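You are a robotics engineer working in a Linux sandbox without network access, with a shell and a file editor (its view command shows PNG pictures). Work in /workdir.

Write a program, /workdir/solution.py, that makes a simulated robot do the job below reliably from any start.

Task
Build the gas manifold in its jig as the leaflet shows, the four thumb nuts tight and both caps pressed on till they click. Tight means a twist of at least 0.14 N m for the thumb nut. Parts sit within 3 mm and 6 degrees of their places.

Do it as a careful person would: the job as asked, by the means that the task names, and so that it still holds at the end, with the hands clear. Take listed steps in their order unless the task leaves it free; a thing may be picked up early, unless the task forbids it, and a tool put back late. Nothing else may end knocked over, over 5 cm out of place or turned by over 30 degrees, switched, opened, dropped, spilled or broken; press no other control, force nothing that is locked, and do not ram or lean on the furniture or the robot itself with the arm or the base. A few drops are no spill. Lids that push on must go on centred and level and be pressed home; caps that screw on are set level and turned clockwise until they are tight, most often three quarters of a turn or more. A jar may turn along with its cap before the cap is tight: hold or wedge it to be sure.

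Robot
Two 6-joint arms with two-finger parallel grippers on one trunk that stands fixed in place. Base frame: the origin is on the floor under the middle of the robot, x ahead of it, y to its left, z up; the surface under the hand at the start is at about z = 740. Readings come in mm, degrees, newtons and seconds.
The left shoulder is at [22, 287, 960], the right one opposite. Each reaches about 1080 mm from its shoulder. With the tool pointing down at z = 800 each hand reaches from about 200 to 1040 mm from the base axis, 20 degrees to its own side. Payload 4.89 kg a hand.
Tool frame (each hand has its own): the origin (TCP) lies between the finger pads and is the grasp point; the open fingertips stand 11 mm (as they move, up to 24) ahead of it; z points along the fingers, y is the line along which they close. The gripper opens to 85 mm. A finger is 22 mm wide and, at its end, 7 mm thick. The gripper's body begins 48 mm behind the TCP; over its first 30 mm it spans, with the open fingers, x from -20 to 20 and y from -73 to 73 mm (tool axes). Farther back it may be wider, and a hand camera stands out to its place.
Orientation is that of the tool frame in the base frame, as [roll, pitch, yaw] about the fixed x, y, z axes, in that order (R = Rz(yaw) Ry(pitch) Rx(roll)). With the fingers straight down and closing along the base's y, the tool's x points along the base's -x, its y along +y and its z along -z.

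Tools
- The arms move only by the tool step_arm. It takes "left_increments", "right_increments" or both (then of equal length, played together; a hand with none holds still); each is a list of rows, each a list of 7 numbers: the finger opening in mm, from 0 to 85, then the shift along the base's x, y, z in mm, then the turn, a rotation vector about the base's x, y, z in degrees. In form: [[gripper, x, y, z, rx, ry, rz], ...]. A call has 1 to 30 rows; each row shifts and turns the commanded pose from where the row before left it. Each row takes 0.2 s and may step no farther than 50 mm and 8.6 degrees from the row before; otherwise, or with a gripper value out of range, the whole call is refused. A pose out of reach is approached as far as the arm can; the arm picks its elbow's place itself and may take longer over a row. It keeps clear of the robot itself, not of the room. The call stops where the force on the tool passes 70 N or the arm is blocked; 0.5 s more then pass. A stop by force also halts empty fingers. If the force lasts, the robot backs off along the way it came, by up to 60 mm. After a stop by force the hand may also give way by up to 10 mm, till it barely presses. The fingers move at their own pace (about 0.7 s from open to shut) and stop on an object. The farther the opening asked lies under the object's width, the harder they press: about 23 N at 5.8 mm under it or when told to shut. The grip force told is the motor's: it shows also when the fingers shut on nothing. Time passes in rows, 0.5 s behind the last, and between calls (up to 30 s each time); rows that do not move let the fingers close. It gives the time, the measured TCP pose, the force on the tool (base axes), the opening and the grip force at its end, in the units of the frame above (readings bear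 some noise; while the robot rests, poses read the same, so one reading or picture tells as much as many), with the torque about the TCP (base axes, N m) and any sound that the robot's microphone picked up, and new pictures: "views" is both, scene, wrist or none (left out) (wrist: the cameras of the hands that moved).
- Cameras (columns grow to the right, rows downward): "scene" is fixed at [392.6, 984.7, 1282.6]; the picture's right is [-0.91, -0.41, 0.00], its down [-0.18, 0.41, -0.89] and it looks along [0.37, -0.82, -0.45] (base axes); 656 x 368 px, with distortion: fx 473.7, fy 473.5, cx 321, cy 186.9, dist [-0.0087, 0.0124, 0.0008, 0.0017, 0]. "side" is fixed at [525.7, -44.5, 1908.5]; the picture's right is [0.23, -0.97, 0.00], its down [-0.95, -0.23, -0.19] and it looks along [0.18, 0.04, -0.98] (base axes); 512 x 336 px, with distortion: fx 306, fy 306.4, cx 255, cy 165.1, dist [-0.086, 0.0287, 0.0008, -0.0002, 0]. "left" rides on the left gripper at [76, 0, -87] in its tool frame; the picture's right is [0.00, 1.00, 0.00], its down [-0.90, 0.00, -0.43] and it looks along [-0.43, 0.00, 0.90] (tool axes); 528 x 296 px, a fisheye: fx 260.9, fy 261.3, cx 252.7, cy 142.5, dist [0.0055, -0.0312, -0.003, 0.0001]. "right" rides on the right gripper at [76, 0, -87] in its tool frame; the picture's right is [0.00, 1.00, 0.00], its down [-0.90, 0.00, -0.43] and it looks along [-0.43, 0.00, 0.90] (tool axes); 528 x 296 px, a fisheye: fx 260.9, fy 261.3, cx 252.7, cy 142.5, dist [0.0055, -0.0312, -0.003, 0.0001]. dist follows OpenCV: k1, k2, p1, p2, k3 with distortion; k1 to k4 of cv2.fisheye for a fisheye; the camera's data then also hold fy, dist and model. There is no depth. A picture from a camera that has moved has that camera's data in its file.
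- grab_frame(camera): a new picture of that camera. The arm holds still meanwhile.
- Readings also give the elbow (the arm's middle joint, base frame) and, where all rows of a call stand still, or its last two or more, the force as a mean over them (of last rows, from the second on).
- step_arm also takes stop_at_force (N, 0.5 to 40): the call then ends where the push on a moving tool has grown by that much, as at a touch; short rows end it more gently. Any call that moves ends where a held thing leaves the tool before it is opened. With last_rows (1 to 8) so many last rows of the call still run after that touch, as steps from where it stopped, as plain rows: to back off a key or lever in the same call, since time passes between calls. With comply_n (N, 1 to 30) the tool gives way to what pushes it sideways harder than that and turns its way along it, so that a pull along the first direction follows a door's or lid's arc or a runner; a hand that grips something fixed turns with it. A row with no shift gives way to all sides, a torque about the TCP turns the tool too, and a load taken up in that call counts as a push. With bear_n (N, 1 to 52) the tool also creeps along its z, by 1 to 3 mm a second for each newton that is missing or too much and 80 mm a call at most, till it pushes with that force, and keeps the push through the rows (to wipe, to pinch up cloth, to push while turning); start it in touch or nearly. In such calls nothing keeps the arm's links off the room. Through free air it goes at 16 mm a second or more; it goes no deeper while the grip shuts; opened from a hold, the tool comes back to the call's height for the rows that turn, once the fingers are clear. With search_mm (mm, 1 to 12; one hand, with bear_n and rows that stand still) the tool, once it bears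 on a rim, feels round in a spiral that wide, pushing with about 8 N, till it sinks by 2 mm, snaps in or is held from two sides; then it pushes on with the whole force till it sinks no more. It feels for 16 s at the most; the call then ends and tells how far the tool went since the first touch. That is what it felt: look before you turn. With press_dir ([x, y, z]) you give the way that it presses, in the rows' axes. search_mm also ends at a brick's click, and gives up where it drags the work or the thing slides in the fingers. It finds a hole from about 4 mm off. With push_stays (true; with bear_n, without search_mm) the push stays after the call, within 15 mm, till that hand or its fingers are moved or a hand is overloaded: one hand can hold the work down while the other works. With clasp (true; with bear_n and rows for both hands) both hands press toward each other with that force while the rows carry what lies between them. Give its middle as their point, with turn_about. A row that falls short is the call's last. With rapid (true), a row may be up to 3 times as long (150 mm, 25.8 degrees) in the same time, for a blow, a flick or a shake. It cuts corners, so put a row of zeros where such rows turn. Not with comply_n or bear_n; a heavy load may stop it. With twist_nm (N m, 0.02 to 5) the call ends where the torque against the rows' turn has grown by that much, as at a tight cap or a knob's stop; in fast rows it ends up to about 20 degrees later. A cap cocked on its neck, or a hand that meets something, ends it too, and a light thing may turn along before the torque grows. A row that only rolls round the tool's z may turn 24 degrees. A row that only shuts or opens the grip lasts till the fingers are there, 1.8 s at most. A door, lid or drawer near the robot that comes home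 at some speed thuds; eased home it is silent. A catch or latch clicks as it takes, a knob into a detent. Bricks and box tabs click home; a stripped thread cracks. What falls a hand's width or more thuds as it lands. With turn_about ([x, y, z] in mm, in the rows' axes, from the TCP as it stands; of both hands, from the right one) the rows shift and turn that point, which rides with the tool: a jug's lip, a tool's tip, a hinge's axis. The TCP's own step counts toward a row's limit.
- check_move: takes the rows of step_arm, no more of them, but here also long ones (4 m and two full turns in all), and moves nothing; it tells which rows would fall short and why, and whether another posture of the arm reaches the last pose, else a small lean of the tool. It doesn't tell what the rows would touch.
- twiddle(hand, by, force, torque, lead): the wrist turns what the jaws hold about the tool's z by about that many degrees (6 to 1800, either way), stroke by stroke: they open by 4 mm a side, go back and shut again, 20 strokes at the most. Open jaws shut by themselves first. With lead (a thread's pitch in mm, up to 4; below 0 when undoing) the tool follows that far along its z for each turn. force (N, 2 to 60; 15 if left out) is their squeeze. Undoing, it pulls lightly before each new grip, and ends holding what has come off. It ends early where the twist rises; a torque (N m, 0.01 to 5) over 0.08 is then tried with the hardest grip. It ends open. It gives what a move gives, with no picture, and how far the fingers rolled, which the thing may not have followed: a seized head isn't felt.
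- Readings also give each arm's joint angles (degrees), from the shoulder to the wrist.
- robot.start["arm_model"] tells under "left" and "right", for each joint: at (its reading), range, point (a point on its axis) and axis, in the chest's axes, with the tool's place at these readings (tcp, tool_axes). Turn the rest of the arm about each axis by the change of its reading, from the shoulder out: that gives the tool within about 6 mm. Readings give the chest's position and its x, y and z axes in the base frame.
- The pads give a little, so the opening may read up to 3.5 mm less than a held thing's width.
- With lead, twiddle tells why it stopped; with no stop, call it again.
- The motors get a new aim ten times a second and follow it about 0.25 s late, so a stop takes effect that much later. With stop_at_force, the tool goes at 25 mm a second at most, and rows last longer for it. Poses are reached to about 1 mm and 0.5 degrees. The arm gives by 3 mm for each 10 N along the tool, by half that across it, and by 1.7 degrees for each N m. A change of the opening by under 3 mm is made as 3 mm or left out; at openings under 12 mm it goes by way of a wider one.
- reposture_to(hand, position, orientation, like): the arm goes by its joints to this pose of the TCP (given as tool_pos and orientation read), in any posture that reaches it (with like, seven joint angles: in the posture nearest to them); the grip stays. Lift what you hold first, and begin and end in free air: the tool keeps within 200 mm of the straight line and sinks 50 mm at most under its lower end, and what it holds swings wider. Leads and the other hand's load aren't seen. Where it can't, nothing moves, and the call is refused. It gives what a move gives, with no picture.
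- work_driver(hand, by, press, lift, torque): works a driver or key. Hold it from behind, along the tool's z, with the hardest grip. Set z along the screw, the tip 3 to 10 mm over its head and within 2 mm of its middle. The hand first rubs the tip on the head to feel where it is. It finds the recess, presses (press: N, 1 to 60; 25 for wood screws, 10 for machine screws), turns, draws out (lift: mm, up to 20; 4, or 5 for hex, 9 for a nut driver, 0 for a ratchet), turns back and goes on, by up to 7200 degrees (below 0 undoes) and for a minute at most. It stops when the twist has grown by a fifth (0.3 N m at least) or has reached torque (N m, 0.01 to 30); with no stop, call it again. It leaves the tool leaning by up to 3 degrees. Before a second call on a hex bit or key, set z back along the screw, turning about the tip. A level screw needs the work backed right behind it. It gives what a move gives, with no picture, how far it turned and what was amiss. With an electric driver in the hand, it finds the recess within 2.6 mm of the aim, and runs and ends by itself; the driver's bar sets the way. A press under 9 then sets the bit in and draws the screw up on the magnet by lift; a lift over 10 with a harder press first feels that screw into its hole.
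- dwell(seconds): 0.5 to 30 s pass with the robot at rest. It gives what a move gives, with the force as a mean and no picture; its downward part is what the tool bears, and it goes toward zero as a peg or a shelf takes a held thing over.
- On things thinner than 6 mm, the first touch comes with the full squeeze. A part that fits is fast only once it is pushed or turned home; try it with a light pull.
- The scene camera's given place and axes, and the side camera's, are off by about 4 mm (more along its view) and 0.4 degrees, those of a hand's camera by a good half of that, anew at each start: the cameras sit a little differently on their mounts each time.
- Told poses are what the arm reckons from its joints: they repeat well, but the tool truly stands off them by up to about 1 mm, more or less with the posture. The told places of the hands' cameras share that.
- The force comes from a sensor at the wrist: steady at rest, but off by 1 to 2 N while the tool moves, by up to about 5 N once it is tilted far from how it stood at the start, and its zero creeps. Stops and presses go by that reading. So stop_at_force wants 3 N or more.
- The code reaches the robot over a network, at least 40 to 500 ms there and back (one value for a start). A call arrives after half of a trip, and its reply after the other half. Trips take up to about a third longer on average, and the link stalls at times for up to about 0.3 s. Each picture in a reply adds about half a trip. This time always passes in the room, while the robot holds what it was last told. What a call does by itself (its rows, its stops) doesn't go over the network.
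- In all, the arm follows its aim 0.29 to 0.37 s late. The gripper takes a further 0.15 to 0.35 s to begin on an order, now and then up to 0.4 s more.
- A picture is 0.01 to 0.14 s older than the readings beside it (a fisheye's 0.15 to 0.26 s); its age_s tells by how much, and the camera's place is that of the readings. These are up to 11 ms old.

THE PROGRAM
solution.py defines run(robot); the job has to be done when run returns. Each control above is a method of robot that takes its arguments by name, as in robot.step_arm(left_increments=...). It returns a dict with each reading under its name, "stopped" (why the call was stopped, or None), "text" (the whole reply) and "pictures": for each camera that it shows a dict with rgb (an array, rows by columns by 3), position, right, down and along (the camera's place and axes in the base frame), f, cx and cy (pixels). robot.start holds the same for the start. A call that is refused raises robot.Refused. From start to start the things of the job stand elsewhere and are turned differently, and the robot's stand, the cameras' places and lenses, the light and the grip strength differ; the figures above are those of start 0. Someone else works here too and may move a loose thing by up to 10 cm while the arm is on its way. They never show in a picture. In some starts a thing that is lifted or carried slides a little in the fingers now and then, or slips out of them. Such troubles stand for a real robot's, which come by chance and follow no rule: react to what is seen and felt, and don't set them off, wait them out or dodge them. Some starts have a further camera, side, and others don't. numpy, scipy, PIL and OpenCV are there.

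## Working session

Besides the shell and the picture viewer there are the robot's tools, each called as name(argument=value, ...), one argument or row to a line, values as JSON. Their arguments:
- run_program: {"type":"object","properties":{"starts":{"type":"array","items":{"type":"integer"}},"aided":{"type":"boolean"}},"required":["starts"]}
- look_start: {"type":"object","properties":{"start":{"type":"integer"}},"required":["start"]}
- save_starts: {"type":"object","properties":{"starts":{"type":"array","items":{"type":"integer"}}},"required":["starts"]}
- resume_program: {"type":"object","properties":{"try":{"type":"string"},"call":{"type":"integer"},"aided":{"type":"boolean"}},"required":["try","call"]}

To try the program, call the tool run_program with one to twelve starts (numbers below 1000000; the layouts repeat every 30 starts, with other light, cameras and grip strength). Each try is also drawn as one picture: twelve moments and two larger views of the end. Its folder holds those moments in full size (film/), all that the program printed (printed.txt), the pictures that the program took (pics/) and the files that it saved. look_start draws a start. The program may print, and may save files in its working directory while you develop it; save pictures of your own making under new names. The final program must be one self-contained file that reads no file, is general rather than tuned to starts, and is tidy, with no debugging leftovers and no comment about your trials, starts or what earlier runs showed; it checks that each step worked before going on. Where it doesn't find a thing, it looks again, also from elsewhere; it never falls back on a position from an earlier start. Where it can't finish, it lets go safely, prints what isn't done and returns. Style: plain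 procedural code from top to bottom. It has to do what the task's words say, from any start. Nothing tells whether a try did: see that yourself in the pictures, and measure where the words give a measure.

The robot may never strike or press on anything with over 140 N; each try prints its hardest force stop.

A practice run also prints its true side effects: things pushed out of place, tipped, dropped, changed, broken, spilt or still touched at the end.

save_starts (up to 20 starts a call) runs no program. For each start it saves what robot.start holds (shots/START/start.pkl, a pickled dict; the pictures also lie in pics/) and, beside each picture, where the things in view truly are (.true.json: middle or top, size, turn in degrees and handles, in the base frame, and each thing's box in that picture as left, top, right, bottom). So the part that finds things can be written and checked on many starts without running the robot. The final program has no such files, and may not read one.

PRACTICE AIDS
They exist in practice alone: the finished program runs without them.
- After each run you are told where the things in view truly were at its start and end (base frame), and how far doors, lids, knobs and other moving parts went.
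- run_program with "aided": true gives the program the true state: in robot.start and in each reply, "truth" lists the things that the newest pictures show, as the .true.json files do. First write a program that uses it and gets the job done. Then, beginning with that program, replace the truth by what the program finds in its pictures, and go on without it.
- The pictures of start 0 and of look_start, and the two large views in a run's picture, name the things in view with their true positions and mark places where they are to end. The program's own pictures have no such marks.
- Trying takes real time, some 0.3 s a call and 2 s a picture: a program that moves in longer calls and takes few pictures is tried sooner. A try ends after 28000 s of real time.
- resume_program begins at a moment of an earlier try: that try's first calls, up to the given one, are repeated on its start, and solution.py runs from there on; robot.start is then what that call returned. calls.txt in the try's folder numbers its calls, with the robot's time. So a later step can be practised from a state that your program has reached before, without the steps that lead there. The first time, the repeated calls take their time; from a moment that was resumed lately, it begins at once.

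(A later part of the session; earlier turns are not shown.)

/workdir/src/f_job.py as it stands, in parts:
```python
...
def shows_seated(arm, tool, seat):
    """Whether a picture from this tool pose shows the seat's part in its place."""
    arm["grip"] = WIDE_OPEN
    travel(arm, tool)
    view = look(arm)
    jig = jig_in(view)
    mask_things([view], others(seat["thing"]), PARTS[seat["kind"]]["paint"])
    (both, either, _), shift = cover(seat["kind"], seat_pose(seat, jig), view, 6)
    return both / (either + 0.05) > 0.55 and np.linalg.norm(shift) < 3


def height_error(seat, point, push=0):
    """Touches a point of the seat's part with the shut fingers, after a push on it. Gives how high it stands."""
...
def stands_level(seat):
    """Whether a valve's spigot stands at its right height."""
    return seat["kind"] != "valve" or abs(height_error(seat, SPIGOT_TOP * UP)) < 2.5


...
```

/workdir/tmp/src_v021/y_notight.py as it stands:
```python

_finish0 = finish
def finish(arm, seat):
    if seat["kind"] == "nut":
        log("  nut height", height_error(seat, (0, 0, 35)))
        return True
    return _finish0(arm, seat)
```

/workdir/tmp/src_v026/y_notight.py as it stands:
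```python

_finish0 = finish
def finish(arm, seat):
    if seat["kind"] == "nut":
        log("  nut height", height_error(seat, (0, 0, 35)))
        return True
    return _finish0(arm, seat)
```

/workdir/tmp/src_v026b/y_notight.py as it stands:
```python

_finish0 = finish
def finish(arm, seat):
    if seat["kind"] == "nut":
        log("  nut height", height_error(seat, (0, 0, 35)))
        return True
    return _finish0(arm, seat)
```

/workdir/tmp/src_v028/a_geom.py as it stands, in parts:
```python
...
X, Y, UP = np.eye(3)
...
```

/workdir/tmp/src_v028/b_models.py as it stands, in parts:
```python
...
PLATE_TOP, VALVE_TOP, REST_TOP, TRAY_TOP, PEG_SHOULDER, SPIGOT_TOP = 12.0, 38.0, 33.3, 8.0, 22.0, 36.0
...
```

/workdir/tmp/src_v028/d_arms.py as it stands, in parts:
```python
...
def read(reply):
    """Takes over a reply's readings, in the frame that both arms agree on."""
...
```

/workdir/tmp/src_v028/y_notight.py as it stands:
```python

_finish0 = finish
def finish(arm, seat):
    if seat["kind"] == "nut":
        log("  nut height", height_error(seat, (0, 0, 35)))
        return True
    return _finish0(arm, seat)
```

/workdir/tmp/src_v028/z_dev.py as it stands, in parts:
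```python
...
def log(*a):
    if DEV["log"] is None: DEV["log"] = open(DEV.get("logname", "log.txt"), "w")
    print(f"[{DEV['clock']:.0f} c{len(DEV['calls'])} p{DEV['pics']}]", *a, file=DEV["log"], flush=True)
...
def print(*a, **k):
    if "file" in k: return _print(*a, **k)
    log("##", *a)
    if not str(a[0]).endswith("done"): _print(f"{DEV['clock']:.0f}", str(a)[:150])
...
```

View /workdir/tmp/a.png

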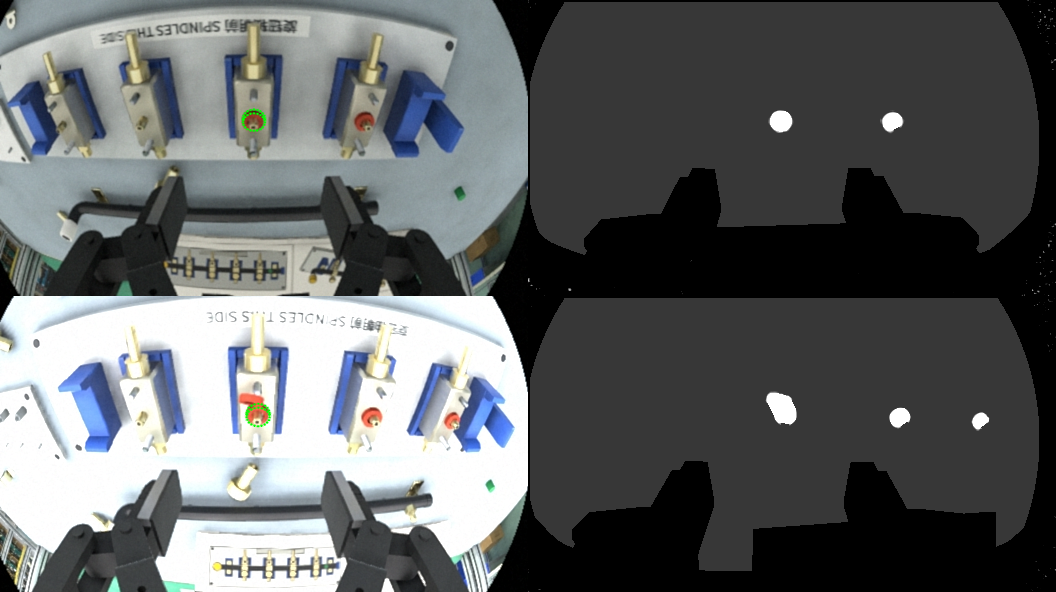

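```bash
cd /workdir && python - <<'EOF'
def sub(path, old, new):
    s = open(path).read()
    assert s.count(old) == 1, (path, old, s.count(old))
    open(path, "w").write(s.replace(old, new))
sub("src/f_job.py",
'''    return both / (either + 0.05) > 0.55 and np.linalg.norm(shift) < 3
''',
'''    return both / (either + 0.05) > (0.75 if seat["kind"] == "seal" else 0.55) and np.linalg.norm(shift) < 3
''')
sub("src/f_job.py",
'''    """Whether a valve's spigot stands at its right height."""
    return seat["kind"] != "valve" or abs(height_error(seat, SPIGOT_TOP * UP)) < 2.5
''',
'''    """Whether the spigot of a valve stands at its right height, with no seal sticking up beside it."""
    return abs(height_error(seat, (PLATE_TOP + SPIGOT_TOP - seat["place"][2]) * UP)) < 2.5
''')
EOF
awk -F'[][ ]' '$2>=1380 && $2<=1560' runs/029_start1037/log.txt | cut -c1-210; echo; awk -F'[][ ]' '$2>=1900' runs/029_start1037/log.txt | cut -c1-210 | grep -v descend; grep -h -A1 "seated True valve" runs/029_*/log.txt | grep descend | awk '{print $6}' | sort -n | tr '\n' ' '
```

```text
[1391 c784 p131]   descend left 1.2 lateral [ 0.2 -0.6]
[1392 c785 p131]   grasp opening 21.6
[1400 c789 p132]   hover jig [0.6 0.8 0.4] nut [825. -25. 826.] tilt 0 s0.87 true-est [-0.3 -0.5  0.8] tilt 1
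[1410 c795 p132]   descend left -0.6 lateral [ 0.2 -0.3]
[1429 c808 p133]   descend left 0.6 lateral [-0.3 -0.4]
[1430 c809 p133]   nut height 0.5851852911370256
[1430 c809 p133] ## nut at -38 mm: done
[1430 c809 p133] plan relay 9.8 nut [1014. -403.  749.] tilt 78 s0.80 | r [1002. -402.  770.] tilt 27 cam 0.5 yaw -7 -> r [687. -92. 770.] tilt 27 cam 0.5 yaw 60
[1441 c814 p135]   found nut [1015. -402.  749.] tilt 78 s0.90 shown 1.00
[1441 c814 p135] plan relay 8.8 nut [1015. -402.  749.] tilt 78 s0.90 | r [1002. -400.  770.] tilt 27 cam 0.5 yaw -7 -> r [687. -92. 770.] tilt 27 cam 0.5 yaw 60
[1457 c821 p135]   descend left 0.1 lateral [-0.1  0.2]
[1460 c823 p135] ## the fingers didn't get hold of the nut
[1462 c824 p135] plan relay 10.0 nut [1015. -402.  749.] tilt 78 s0.90 | r [1021. -403.  771.] tilt 17 cam 0.3 yaw -7 -> r [696. -76. 771.] tilt 17 cam 0.3 yaw 60
[1471 c829 p137]   found nut [ 981. -398.  749.] tilt 78 s0.89 shown 1.00
[1471 c829 p137] plan relay 9.6 nut [ 981. -398.  749.] tilt 78 s0.89 | r [ 988. -398.  771.] tilt 17 cam 0.3 yaw -7 -> r [696. -76. 771.] tilt 17 cam 0.3 yaw 60
[1479 c833 p139]   found nut [ 981. -398.  749.] tilt 78 s0.88 shown 1.00
[1479 c833 p139] plan relay 9.1 nut [ 981. -398.  749.] tilt 78 s0.88 | r [ 988. -398.  771.] tilt 17 cam 0.3 yaw -6 -> r [696. -76. 771.] tilt 17 cam 0.3 yaw 60
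[1491 c837 p139]   descend left 0.3 lateral [0.2 0.2]
[1492 c838 p139]   grasp opening 21.6
[1510 c848 p139]   descend left -0.1 lateral [-0.4  0. ]
[1513 c850 p139] plan direct 3.5 nut [693. -82. 749.] tilt 78 s0.88 | r [705. -61. 768.] tilt 36 cam -0.6 yaw 60 -> r [ 812. -104.  829.] tilt 42 cam 0.7 yaw 15
[1520 c855 p141]   found nut [693. -83. 749.] tilt 78 s0.87 shown 1.00
[1520 c855 p141] plan direct 2.6 nut [693. -83. 749.] tilt 78 s0.87 | r [704. -62. 768.] tilt 36 cam -0.6 yaw 61 -> r [ 812. -104.  829.] tilt 42 cam 0.7 yaw 15
[1534 c863 p141]   descend left -0.5 lateral [0.2 0.3]
[1536 c864 p141]   grasp opening 21.6
[1543 c868 p142]   hover jig [-0.3  0.9  0.6] nut [ 825. -101.  826.] tilt 0 s0.87
[1552 c873 p142]   descend left -0.4 lateral [0.2 0.3]

[1901 c1053 p171] DROP inlet cap [   3.9 -135.4  118.7]
[1902 c1054 p171] ## the inlet cap slipped out of the fingers
[1902 c1054 p171] search inlet cap 0 [ 809.2 -123.7  849.7]
[1922 c1062 p174]   found inlet cap [807. 297. 753.] tilt 90 s0.62 shown 0.89
[1922 c1062 p174] plan direct 4.7 inlet cap [807. 297. 753.] tilt 90 s0.62 | l [792. 302. 767.] tilt 45 cam 0.7 yaw -18 -> l [ 805. -172.  852.] tilt 45 cam -0.7 yaw 90
[1946 c1072 p177]   found inlet cap [810. 303. 749.] tilt 180 s0.94 shown 1.00
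[1946 c1072 p177] plan relay 12.9 inlet cap [810. 303. 749.] tilt 180 s0.94 | l [795. 307. 765.] tilt 45 cam 0.7 yaw -15 -> l [ 694. -102.  769.] tilt 45 cam -0.7 yaw 90
[1964 c1081 p177]   grasp opening 26.8
[1982 c1090 p177] plan direct 4.5 inlet cap [ 694. -118.  753.] tilt 90 s0.94 | r [ 694. -134.  767.] tilt 45 cam -0.7 yaw -90 -> r [ 792. -189.  852.] tilt 45 cam 0.7 yaw 15
[2008 c1102 p180]   found inlet cap [ 694. -117.  753.] tilt 90 s0.92 shown 1.00
[2008 c1102 p180] plan direct 3.6 inlet cap [ 694. -117.  753.] tilt 90 s0.92 | r [ 694. -133.  767.] tilt 45 cam -0.7 yaw -89 -> r [ 792. -189.  852.] tilt 45 cam 0.7 yaw 15
[2028 c1111 p180]   grasp opening 26.8
[2030 c1113 p181] CHECK inlet cap [ 693. -117.  783.] tilt 90 s0.92
[2033 c1114 p181] DROP inlet cap [ -72.4 -152.1   77.2]
[2034 c1115 p181] ## the inlet cap slipped out of the fingers
[2036 c1116 p181] search inlet cap 0 [ 730.2 -132.5  813.8]
[2048 c1122 p184]   found inlet cap [ 622. -121.  753.] tilt 90 s0.86 shown 1.00
[2048 c1122 p184] plan direct 4.4 inlet cap [ 622. -121.  753.] tilt 90 s0.86 | r [ 607. -126.  767.] tilt 45 cam 0.7 yaw 17 -> r [ 809. -199.  852.] tilt 45 cam -0.7 yaw -75
[2073 c1132 p187]   found inlet cap [ 627. -120.  753.] tilt 90 s0.92 shown 1.00
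[2073 c1132 p187] plan direct 3.6 inlet cap [ 627. -120.  753.] tilt 90 s0.92 | r [ 612. -125.  767.] tilt 45 cam 0.7 yaw 20 -> r [ 809. -199.  852.] tilt 45 cam -0.7 yaw -75
[2089 c1141 p187]   grasp opening 26.8
[2091 c1143 p188] CHECK inlet cap [ 627. -120.  783.] tilt 90 s0.92
[2093 c1144 p188] DROP inlet cap [-160.1 -137.5   50.1]
[2095 c1145 p188] ## the inlet cap slipped out of the fingers
[2097 c1146 p188] search inlet cap 0 [ 653.7 -123.7  789.3]
[2110 c1152 p191]   found inlet cap [ 611. -104.  749.] tilt 180 s0.86 shown 1.00
[2110 c1152 p191] plan relay 13.3 inlet cap [ 611. -104.  749.] tilt 180 s0.86 | l [625. -96. 765.] tilt 45 cam -0.7 yaw 30 -> l [ 685. -144.  769.] tilt 45 cam 0.7 yaw -60
[2129 c1157 p193]   found inlet cap [ 611. -104.  749.] tilt 180 s0.69 shown 1.00
[2129 c1157 p193] plan relay 12.3 inlet cap [ 611. -104.  749.] tilt 180 s0.69 | l [625. -96. 765.] tilt 45 cam -0.7 yaw 30 -> l [ 685. -144.  769.] tilt 45 cam 0.7 yaw -60
[2147 c1166 p193]   grasp opening 26.5
[2163 c1174 p193] plan direct 4.4 inlet cap [ 693. -158.  753.] tilt 90 s0.69 | r [ 701. -172.  767.] tilt 45 cam -0.7 yaw -60 -> r [ 792. -189.  852.] tilt 45 cam 0.7 yaw 15
[2189 c1186 p196]   found inlet cap [ 695. -156.  753.] tilt 90 s0.92 shown 1.00
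[2189 c1186 p196] plan direct 3.4 inlet cap [ 695. -156.  753.] tilt 90 s0.92 | r [ 703. -170.  767.] tilt 45 cam -0.7 yaw -61 -> r [ 792. -189.  852.] tilt 45 cam 0.7 yaw 15
[2207 c1195 p196]   grasp opening 26.8
[2209 c1197 p197] CHECK inlet cap [ 695. -156.  783.] tilt 90 s0.92
[2217 c1201 p198]   hover jig [-1.  -0.1  0.8] inlet cap [ 805. -185.  856.] tilt 0 s0.92
[2235 c1209 p198]     step_arm stopped in row 4 (right hand): it sank and bears again, or is held from two {'the right tool went since the first touch': [1.2, 0.5, -19.7], 'heard': 'snap'}
[2251 c1219 p199] ## inlet cap at -197 mm: done
[2257 c1221 p199] ## The manifold is built.
-1.5 -1.1 -1.0 -0.9 -0.9 -0.9 -0.9 -0.8 -0.8 -0.8 -0.8 -0.8 -0.7 -0.7 -0.6 -0.6 -0.5 -0.5 -0.5 -0.5 -0.4 -0.4 -0.4 -0.4 -0.3 -0.3 -0.3 -0.3 -0.2 0.1 
```

```bash
cd /workdir && python - <<'EOF'
import glob,re
for f in sorted(glob.glob('runs/*/log.txt')):
    L=open(f).read().split('\n')
    for i,l in enumerate(L):
        if 'slipped out' in l and not any('DROP' in x for x in L[max(i-3,0):i]):
            pl=next((x for x in L[i::-1] if 'plan ' in x),''); gr=next((x for x in L[i::-1] if 'grasp opening' in x),'')
            se=next((x for x in L[i:i+4] if 'search' in x),''); fo=next((x for x in L[i:i+6] if 'found' in x),'')
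            print(f.split('/')[1],l[:14],gr[:7],'|',re.sub(r'.*plan ','',pl)[:48],'->',pl.split('->')[-1][:20],'| lost',se[-22:],'|',re.sub(r'.*found ','',fo)[:44])
EOF
```

```text
014_start18 [1127 c572 p90 [1125 c | direct 2.6 nut [ 718. -361.  749.] tilt 78 s0.88 ->  r [816. 118. 831.]  | lost  | nut [693. -96. 749.] tilt 78 s0.90 true-est 
017_start11 [598 c313 p62] [594 c3 | direct 1.1 saddle [ 664. -148.  752.] tilt 0 s0. ->  l [805. 124. 817.]  | lost  0 [751.6  21.4 802.2] | saddle [666. -66. 752.] tilt 0 s0.83 true-es
018_start14 [354 c192 p45] [352 c1 | direct 7.9 valve [1024.  388.  759.] tilt 0 s0.8 ->  l [855.   4. 788.]  | lost [1023.5  396.1  761.2] | valve [1025.  388.  760.] tilt 0 s0.88 true-
018_start14 [723 c415 p88] [719 c4 | direct 1.0 saddle [743. 116. 752.] tilt 0 s0.88  ->  l [855. 224. 817.]  | lost  0 [834.3 204.2 817.7] | saddle [730. 207. 752.] tilt 136 s0.75 true-
018_start26 [842 c455 p79] [840 c4 | direct 3.3 saddle [ 986. -285.  752.] tilt 0 s0. ->  r [847. -50. 816.]  | lost [ 985.2 -285.7  757.6] | saddle [ 987. -285.  752.] tilt 0 s0.88 true
019_start32 [126 c59 p24]  [123 c5 | direct 0.0 valve [927. 291. 760.] tilt 0 s0.86 t ->  l [805. 126. 787.]  | lost  0 [878.4 222.1 802.4] | valve [923. 274. 759.] tilt 0 s0.85 true-est
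019_start40 [267 c135 p36] [264 c1 | direct 0.7 valve [753. 357. 760.] tilt 0 s0.85 t ->  l [852.   0. 787.]  | lost  0 [775.1 269.2 785.9] | valve [767. 315. 759.] tilt 0 s0.82 true-est
023_start135 [1918 c790 p10 [1915 c | direct 1.0 inlet cap [758. 471. 749.] tilt 0 s0. ->  l [ 799. -182.  857 | lost  0 [767.5 328.5 764.2] | inlet cap [813. 420. 749.] tilt 0 s0.86 true
024_start22 [188 c85 p29]  [184 c8 | direct 4.8 valve [844. 501. 760.] tilt 0 s0.82 t ->  l [791. 175. 786.]  | lost  0 [817.8 283.1 824. ] | valve [803. 276. 752.] tilt 90 s0.75 true-es
024_start22 [763 c381 p86] [762 c3 | relay 14.6 valve [817. 230. 793.] tilt 0 s0.71 t ->  l [698. 158. 793.]  | lost  0 [824.8 230.2 802.1] | valve [789. 196. 793.] tilt 44 s0.58 true-es
025_start21 [136 c61 p24]  [134 c6 | direct 0.1 valve [775. 336. 760.] tilt 0 s0.89 t ->  l [805. 175. 787.]  | lost  0 [781.9 334.  788. ] | valve [781. 350. 760.] tilt 0 s0.89 true-est
025_start21 [272 c137 p38] [267 c1 | relay 14.0 valve [798. 139. 772.] tilt 0 s0.70 t ->  r [698.   2. 793.]  | lost  0 [728.1  26.1 774.7] | valve [742.  17. 764.] tilt 85 s0.73 true-es
```

```bash
cd /workdir && sed -i 's/^COUNTS = .*/COUNTS = {"valve": 2, "seal": 3, "pipe": 1, "saddle": 3, "nut": 2, "test point cap": 1, "inlet cap": 1}/' src/y_drop3.py && (cd tmp && OMP_NUM_THREADS=1 python kt.py 3) && ./build.sh src/y_notight.py src/y_drop3.py && cp -r src tmp/src_v030
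```

```text
3 [805. 112.]
  {'inspect': 19, 'grasp': 19} sim 918 cpu 13 spare 12.6 roll 155
2026 solution.py
```

run_program(
  starts=[60,68,75,88],
  aided=true,
)

```text
start 60: the program ran to its end; ended at 3233 s after 1555 calls; force stops 0; side effects: none; picture: runs/030_start60/film.png
truly, at the start (base frame, mm): manifold pipe middle [915.0, 134.0, 773.0], turned -91.0 degrees; stud valve middle [890.0, 501.0, 760.0], turned 97.0 degrees; spigot seal middle [814.0, -165.0, 764.0], turned -90.0 degrees; pipe saddle middle [930.0, -370.0, 752.0], turned 107.0 degrees; stud valve middle [707.0, 381.0, 760.0], turned 149.0 degrees; spigot seal middle [814.0, -205.0, 764.0], turned -90.0 degrees; pipe saddle middle [690.0, 65.0, 752.0], turned 52.0 degrees; stud valve middle [834.0, 422.0, 760.0], turned -132.0 degrees; spigot seal middle [814.0, -245.0, 764.0], turned -90.0 degrees; pipe saddle middle [948.0, -194.0, 752.0], turned 95.0 degrees; stud valve middle [889.0, 575.0, 760.0], turned 101.0 degrees; spigot seal middle [814.0, -285.0, 764.0], turned -90.0 degrees; pipe saddle middle [683.0, -322.0, 752.0], turned 62.0 degrees; thumb nut middle [1024.0, -151.0, 749.0], turned -48.0 degrees; thumb nut middle [1019.0, -24.0, 749.0], turned -29.0 degrees; thumb nut middle [661.0, -45.0, 749.0], turned 167.0 degrees
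truly, at the end (base frame, mm): manifold pipe middle [805.0, 98.0, 807.0], turned -90.0 degrees; stud valve middle [798.0, 75.0, 772.0], turned -89.0 degrees; pipe saddle middle [805.0, 75.0, 790.0], turned 90.0 degrees; stud valve middle [798.0, 225.0, 772.0], turned -89.0 degrees; pipe saddle middle [805.0, 0.0, 790.0], turned 90.0 degrees; stud valve middle [798.0, 0.0, 772.0], turned -89.0 degrees; pipe saddle middle [805.0, 150.0, 790.0], turned 91.0 degrees; stud valve middle [798.0, 150.0, 772.0], turned -89.0 degrees; pipe saddle middle [805.0, 225.0, 790.0], turned 92.0 degrees; thumb nut middle [825.0, 225.0, 802.0], turned -138.0 degrees; thumb nut middle [825.0, 150.0, 802.0], turned -122.0 degrees; thumb nut middle [825.0, 0.0, 802.0], turned 19.0 degrees; thumb nut middle [825.0, 75.0, 802.0], turned 161.0 degrees; inlet dust cap middle [804.0, -85.0, 836.0], turned 16.0 degrees; test point cap middle [805.0, 257.0, 813.0], turned 95.0 degrees
158 (RuntimeError('the valve slipped out of the fingers'),)
447 (RuntimeError('the valve slipped out of the fingers'),)
748 (RuntimeError('the valve slipped out of the fingers'),)
909 (RuntimeError('the valve slipped out of the fingers'),)
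1019 (RuntimeError('the seal slipped out of the fingers'),)
1190 (RuntimeError('the seal slipped out of the fingers'),)
1442 (RuntimeError('the seal slipped out of the fingers'),)
1828 (RuntimeError('the pipe slipped out of the fingers'),)
2001 (RuntimeError('the saddle slipped out of the fingers'),)
2110 (RuntimeError('the saddle slipped out of the fingers'),)
2233 (RuntimeError('the saddle slipped out of the fingers'),)
2488 (RuntimeError('the nut slipped out of the fingers'),)
2490 (RuntimeError('the right arm stopped in row 3 (right hand): the held thing left the tool; the commanded pose is now the measured one'),)
2846 (RuntimeError('the nut slipped out of the fingers'),)
2967 (RuntimeError('the test point cap slipped out of the fingers'),)
3132 (RuntimeError('the inlet cap slipped out of the fingers'),)
3233 ('The manifold is built.',)
sim 3233 s, real 3867 s, cpu 321, pics 280

start 68: the program ran to its end; ended at 2851 s after 1679 calls; force stops 0; side effects: none; picture: runs/030_start68/film.png
truly, at the start (base frame, mm): manifold pipe middle [945.0, 90.0, 773.0], turned -96.0 degrees; stud valve middle [810.0, 437.0, 760.0], turned 169.0 degrees; spigot seal middle [814.0, -165.0, 764.0], turned -90.0 degrees; pipe saddle middle [710.0, 1.0, 752.0], turned -177.0 degrees; stud valve middle [722.0, 333.0, 760.0], turned -33.0 degrees; spigot seal middle [814.0, -205.0, 764.0], turned -90.0 degrees; pipe saddle middle [984.0, -255.0, 752.0], turned 44.0 degrees; stud valve middle [955.0, 363.0, 760.0], turned 144.0 degrees; spigot seal middle [814.0, -245.0, 764.0], turned -90.0 degrees; pipe saddle middle [684.0, 164.0, 752.0], turned 119.0 degrees; stud valve middle [798.0, 543.0, 760.0], turned 116.0 degrees; spigot seal middle [814.0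, -285.0, 764.0], turned -90.0 degrees; pipe saddle middle [680.0, -193.0, 752.0], turned 39.0 degrees; thumb nut middle [661.0, -111.0, 749.0], turned -160.0 degrees; thumb nut middle [936.0, -159.0, 749.0], turned 84.0 degrees; thumb nut middle [1008.0, -160.0, 749.0], turned -82.0 degrees
truly, at the end (base frame, mm): manifold pipe middle [805.0, 98.0, 807.0], turned -90.0 degrees; stud valve middle [798.0, 149.0, 772.0], turned -90.0 degrees; pipe saddle middle [805.0, 149.0, 790.0], turned -90.0 degrees; stud valve middle [798.0, 224.0, 772.0], turned -90.0 degrees; pipe saddle middle [805.0, 74.0, 790.0], turned 90.0 degrees; stud valve middle [798.0, 74.0, 772.0], turned -89.0 degrees; pipe saddle middle [805.0, -1.0, 790.0], turned -89.0 degrees; stud valve middle [798.0, -1.0, 772.0], turned -90.0 degrees; spigot seal middle [806.0, 149.0, 780.0], turned -75.0 degrees; pipe saddle middle [805.0, 224.0, 790.0], turned 90.0 degrees; thumb nut middle [825.0, 225.0, 802.0], turned 176.0 degrees; thumb nut middle [825.0, 149.0, 802.0], turned -78.0 degrees; thumb nut middle [825.0, -1.0, 802.0], turned -34.0 degrees; thumb nut middle [825.0, 75.0, 802.0], turned -4.0 degrees; inlet dust cap middle [805.0, -85.0, 836.0], turned -86.0 degrees; test point cap middle [805.0, 257.0, 813.0], turned -116.0 degrees
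138 (RuntimeError('the valve slipped out of the fingers'),)
186 (RuntimeError('the valve slipped out of the fingers'),)
602 (RuntimeError('the seal slipped out of the fingers'),)
738 (RuntimeError('the seal slipped out of the fingers'),)
937 (RuntimeError('the seal slipped out of the fingers'),)
1004 (RuntimeError('the seal slipped out of the fingers'),)
1038 (RuntimeError('the seal slipped out of the fingers'),)
1300 (RuntimeError('the pipe slipped out of the fingers'),)
1617 (RuntimeError('the saddle slipped out of the fingers'),)
1709 (RuntimeError('the saddle slipped out of the fingers'),)
1838 (RuntimeError('the saddle slipped out of the fingers'),)
2066 (RuntimeError('the nut slipped out of the fingers'),)
2180 (RuntimeError("the fingers didn't get hold of the nut"),)
2346 (RuntimeError('the nut slipped out of the fingers'),)
2407 (RuntimeError("the fingers didn't get hold of the nut"),)
2446 (RuntimeError("the fingers didn't get hold of the nut"),)
2476 (RuntimeError("the fingers didn't get hold of the nut"),)
2612 (RuntimeError('the test point cap slipped out of the fingers'),)
2770 (RuntimeError('the inlet cap slipped out of the fingers'),)
2851 ('The manifold is built.',)
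sim 2851 s, real 3662 s, cpu 279, pics 286

start 75: the program ran to its end; ended at 2946 s after 1572 calls; force stops 0; side effects: none; picture: runs/030_start75/film.png
truly, at the start (base frame, mm): manifold pipe middle [942.0, 88.0, 773.0], turned 94.0 degrees; stud valve middle [966.0, 410.0, 760.0], turned 143.0 degrees; pipe saddle middle [842.0, -484.0, 752.0], turned 100.0 degrees; stud valve middle [865.0, 450.0, 760.0], turned 13.0 degrees; pipe saddle middle [956.0, -233.0, 752.0], turned -150.0 degrees; stud valve middle [662.0, 203.0, 760.0], turned -48.0 degrees; pipe saddle middle [682.0, -354.0, 752.0], turned 29.0 degrees; stud valve middle [813.0, 293.0, 760.0], turned 75.0 degrees; pipe saddle middle [691.0, -48.0, 752.0], turned 148.0 degrees; thumb nut middle [676.0, -172.0, 749.0], turned -58.0 degrees; thumb nut middle [670.0, -248.0, 749.0], turned 102.0 degrees; thumb nut middle [850.0, -222.0, 749.0], turned 74.0 degrees; thumb nut middle [1047.0, -367.0, 749.0], turned 177.0 degrees; inlet dust cap middle [759.0, 471.0, 749.0], turned 48.0 degrees; test point cap middle [744.0, 344.0, 748.0], turned -23.0 degrees
truly, at the end (base frame, mm): manifold pipe middle [942.0, 88.0, 773.0], turned 94.0 degrees; stud valve middle [798.0, -100.0, 772.0], turned -90.0 degrees; spigot seal middle [805.0, 50.0, 780.0], turned -100.0 degrees; pipe saddle middle [842.0, -484.0, 752.0], turned 100.0 degrees; stud valve middle [798.0, 50.0, 772.0], turned -90.0 degrees; spigot seal middle [806.0, 125.0, 780.0], turned 112.0 degrees; pipe saddle middle [956.0, -233.0, 752.0], turned -150.0 degrees; stud valve middle [798.0, 125.0, 772.0], turned -90.0 degrees; spigot seal middle [804.0, -100.0, 786.0], turned -90.0 degrees; pipe saddle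 middle [682.0, -354.0, 752.0], turned 29.0 degrees; stud valve middle [798.0, -25.0, 772.0], turned -90.0 degrees; spigot seal middle [805.0, -24.0, 780.0], turned 38.0 degrees; pipe saddle middle [691.0, -48.0, 752.0], turned 148.0 degrees; thumb nut middle [676.0, -172.0, 749.0], turned -58.0 degrees; thumb nut middle [670.0, -248.0, 749.0], turned 102.0 degrees; thumb nut middle [850.0, -222.0, 749.0], turned 74.0 degrees
198 (RuntimeError('the valve slipped out of the fingers'),)
367 (RuntimeError('the valve slipped out of the fingers'),)
491 (RuntimeError('the seal slipped out of the fingers'),)
753 (RuntimeError('the seal slipped out of the fingers'),)
848 (RuntimeError('the seal slipped out of the fingers'),)
1094 (RuntimeError("the fingers didn't get hold of the seal"),)
1435 (RuntimeError("the fingers didn't get hold of the seal"),)
1603 (RuntimeError("the fingers didn't get hold of the seal"),)
1750 (RuntimeError("the fingers didn't get hold of the seal"),)
2027 (RuntimeError('the seal slipped out of the fingers'),)
2169 ('the valve at -112 mm is out of place',)
2854 (RuntimeError("the seal doesn't sit right"),)
2915 (RuntimeError("the seal doesn't sit right"),)
2946 ('Not done: seal, pipe, saddle, saddle, saddle, saddle, nut, nut, nut, nut, test point cap, inlet cap',)
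sim 2946 s, real 3688 s, cpu 372, pics 309

start 88: the program ran to its end; ended at 2566 s after 1340 calls; force stops 0; side effects: none; picture: runs/030_start88/film.png
truly, at the start (base frame, mm): manifold pipe middle [941.0, 212.0, 773.0], turned -89.0 degrees; stud valve middle [679.0, 336.0, 760.0], turned 177.0 degrees; pipe saddle middle [874.0, -266.0, 752.0], turned -161.0 degrees; stud valve middle [698.0, 474.0, 760.0], turned 136.0 degrees; spigot seal middle [814.0, -105.0, 764.0], turned -90.0 degrees; pipe saddle middle [722.0, -144.0, 752.0], turned -41.0 degrees; stud valve middle [1070.0, 459.0, 760.0], turned 97.0 degrees; pipe saddle middle [762.0, -310.0, 752.0], turned 155.0 degrees; stud valve middle [777.0, 637.0, 760.0], turned 129.0 degrees; spigot seal middle [814.0, -185.0, 764.0], turned -90.0 degrees; pipe saddle middle [1039.0, -122.0, 752.0], turned 134.0 degrees; thumb nut middle [955.0, -18.0, 749.0], turned -8.0 degrees; thumb nut middle [652.0, -227.0, 749.0], turned -122.0 degrees; thumb nut middle [742.0, -50.0, 749.0], turned 109.0 degrees; thumb nut middle [671.0, 87.0, 749.0], turned -91.0 degrees; inlet dust cap middle [1058.0, 519.0, 749.0], turned -133.0 degrees
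truly, at the end (base frame, mm): manifold pipe middle [805.0, 199.0, 807.0], turned -90.0 degrees; stud valve middle [798.0, 325.0, 772.0], turned -91.0 degrees; pipe saddle middle [805.0, 325.0, 790.0], turned -91.0 degrees; stud valve middle [798.0, 250.0, 772.0], turned -90.0 degrees; pipe saddle middle [784.0, 292.0, 761.0], turned 152.0 degrees; stud valve middle [797.0, 100.0, 772.0], turned -90.0 degrees; pipe saddle middle [761.0, 300.0, 764.0], turned -179.0 degrees; stud valve middle [797.0, 175.0, 772.0], turned -90.0 degrees; pipe saddle middle [805.0, 250.0, 790.0], turned 90.0 degrees; thumb nut middle [955.0, -17.0, 749.0], turned -8.0 degrees; thumb nut middle [652.0, -227.0, 749.0], turned -122.0 degrees; thumb nut middle [742.0, -50.0, 749.0], turned 109.0 degrees; thumb nut middle [671.0, 87.0, 749.0], turned -91.0 degrees; inlet dust cap middle [1058.0, 519.0, 749.0], turned -133.0 degrees; test point cap middle [886.0, 528.0, 748.0], turned -97.0 degrees
203 (RuntimeError('the valve slipped out of the fingers'),)
401 (RuntimeError('the valve slipped out of the fingers'),)
763 (RuntimeError('the seal slipped out of the fingers'),)
1044 (RuntimeError('the seal slipped out of the fingers'),)
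1086 (RuntimeError('the seal slipped out of the fingers'),)
1300 (RuntimeError('the pipe slipped out of the fingers'),)
1458 (RuntimeError('the saddle slipped out of the fingers'),)
1602 (RuntimeError('the saddle slipped out of the fingers'),)
1797 (RuntimeError('the saddle slipped out of the fingers'),)
1905 (RuntimeError("the fingers didn't get hold of the saddle"),)
2121 (RuntimeError("the fingers didn't get hold of the saddle"),)
2177 (RuntimeError("the fingers didn't get hold of the saddle"),)
2219 (RuntimeError("the fingers didn't get hold of the saddle"),)
2256 (RuntimeError("the fingers didn't get hold of the saddle"),)
2292 (RuntimeError("the fingers didn't get hold of the saddle"),)
2346 (RuntimeError("the fingers didn't get hold of the saddle"),)
2393 (RuntimeError("the fingers didn't get hold of the saddle"),)
2566 ('Not done: saddle, saddle, nut, nut, nut, nut, test point cap, inlet cap',)
sim 2566 s, real 3383 s, cpu 512, pics 277
```

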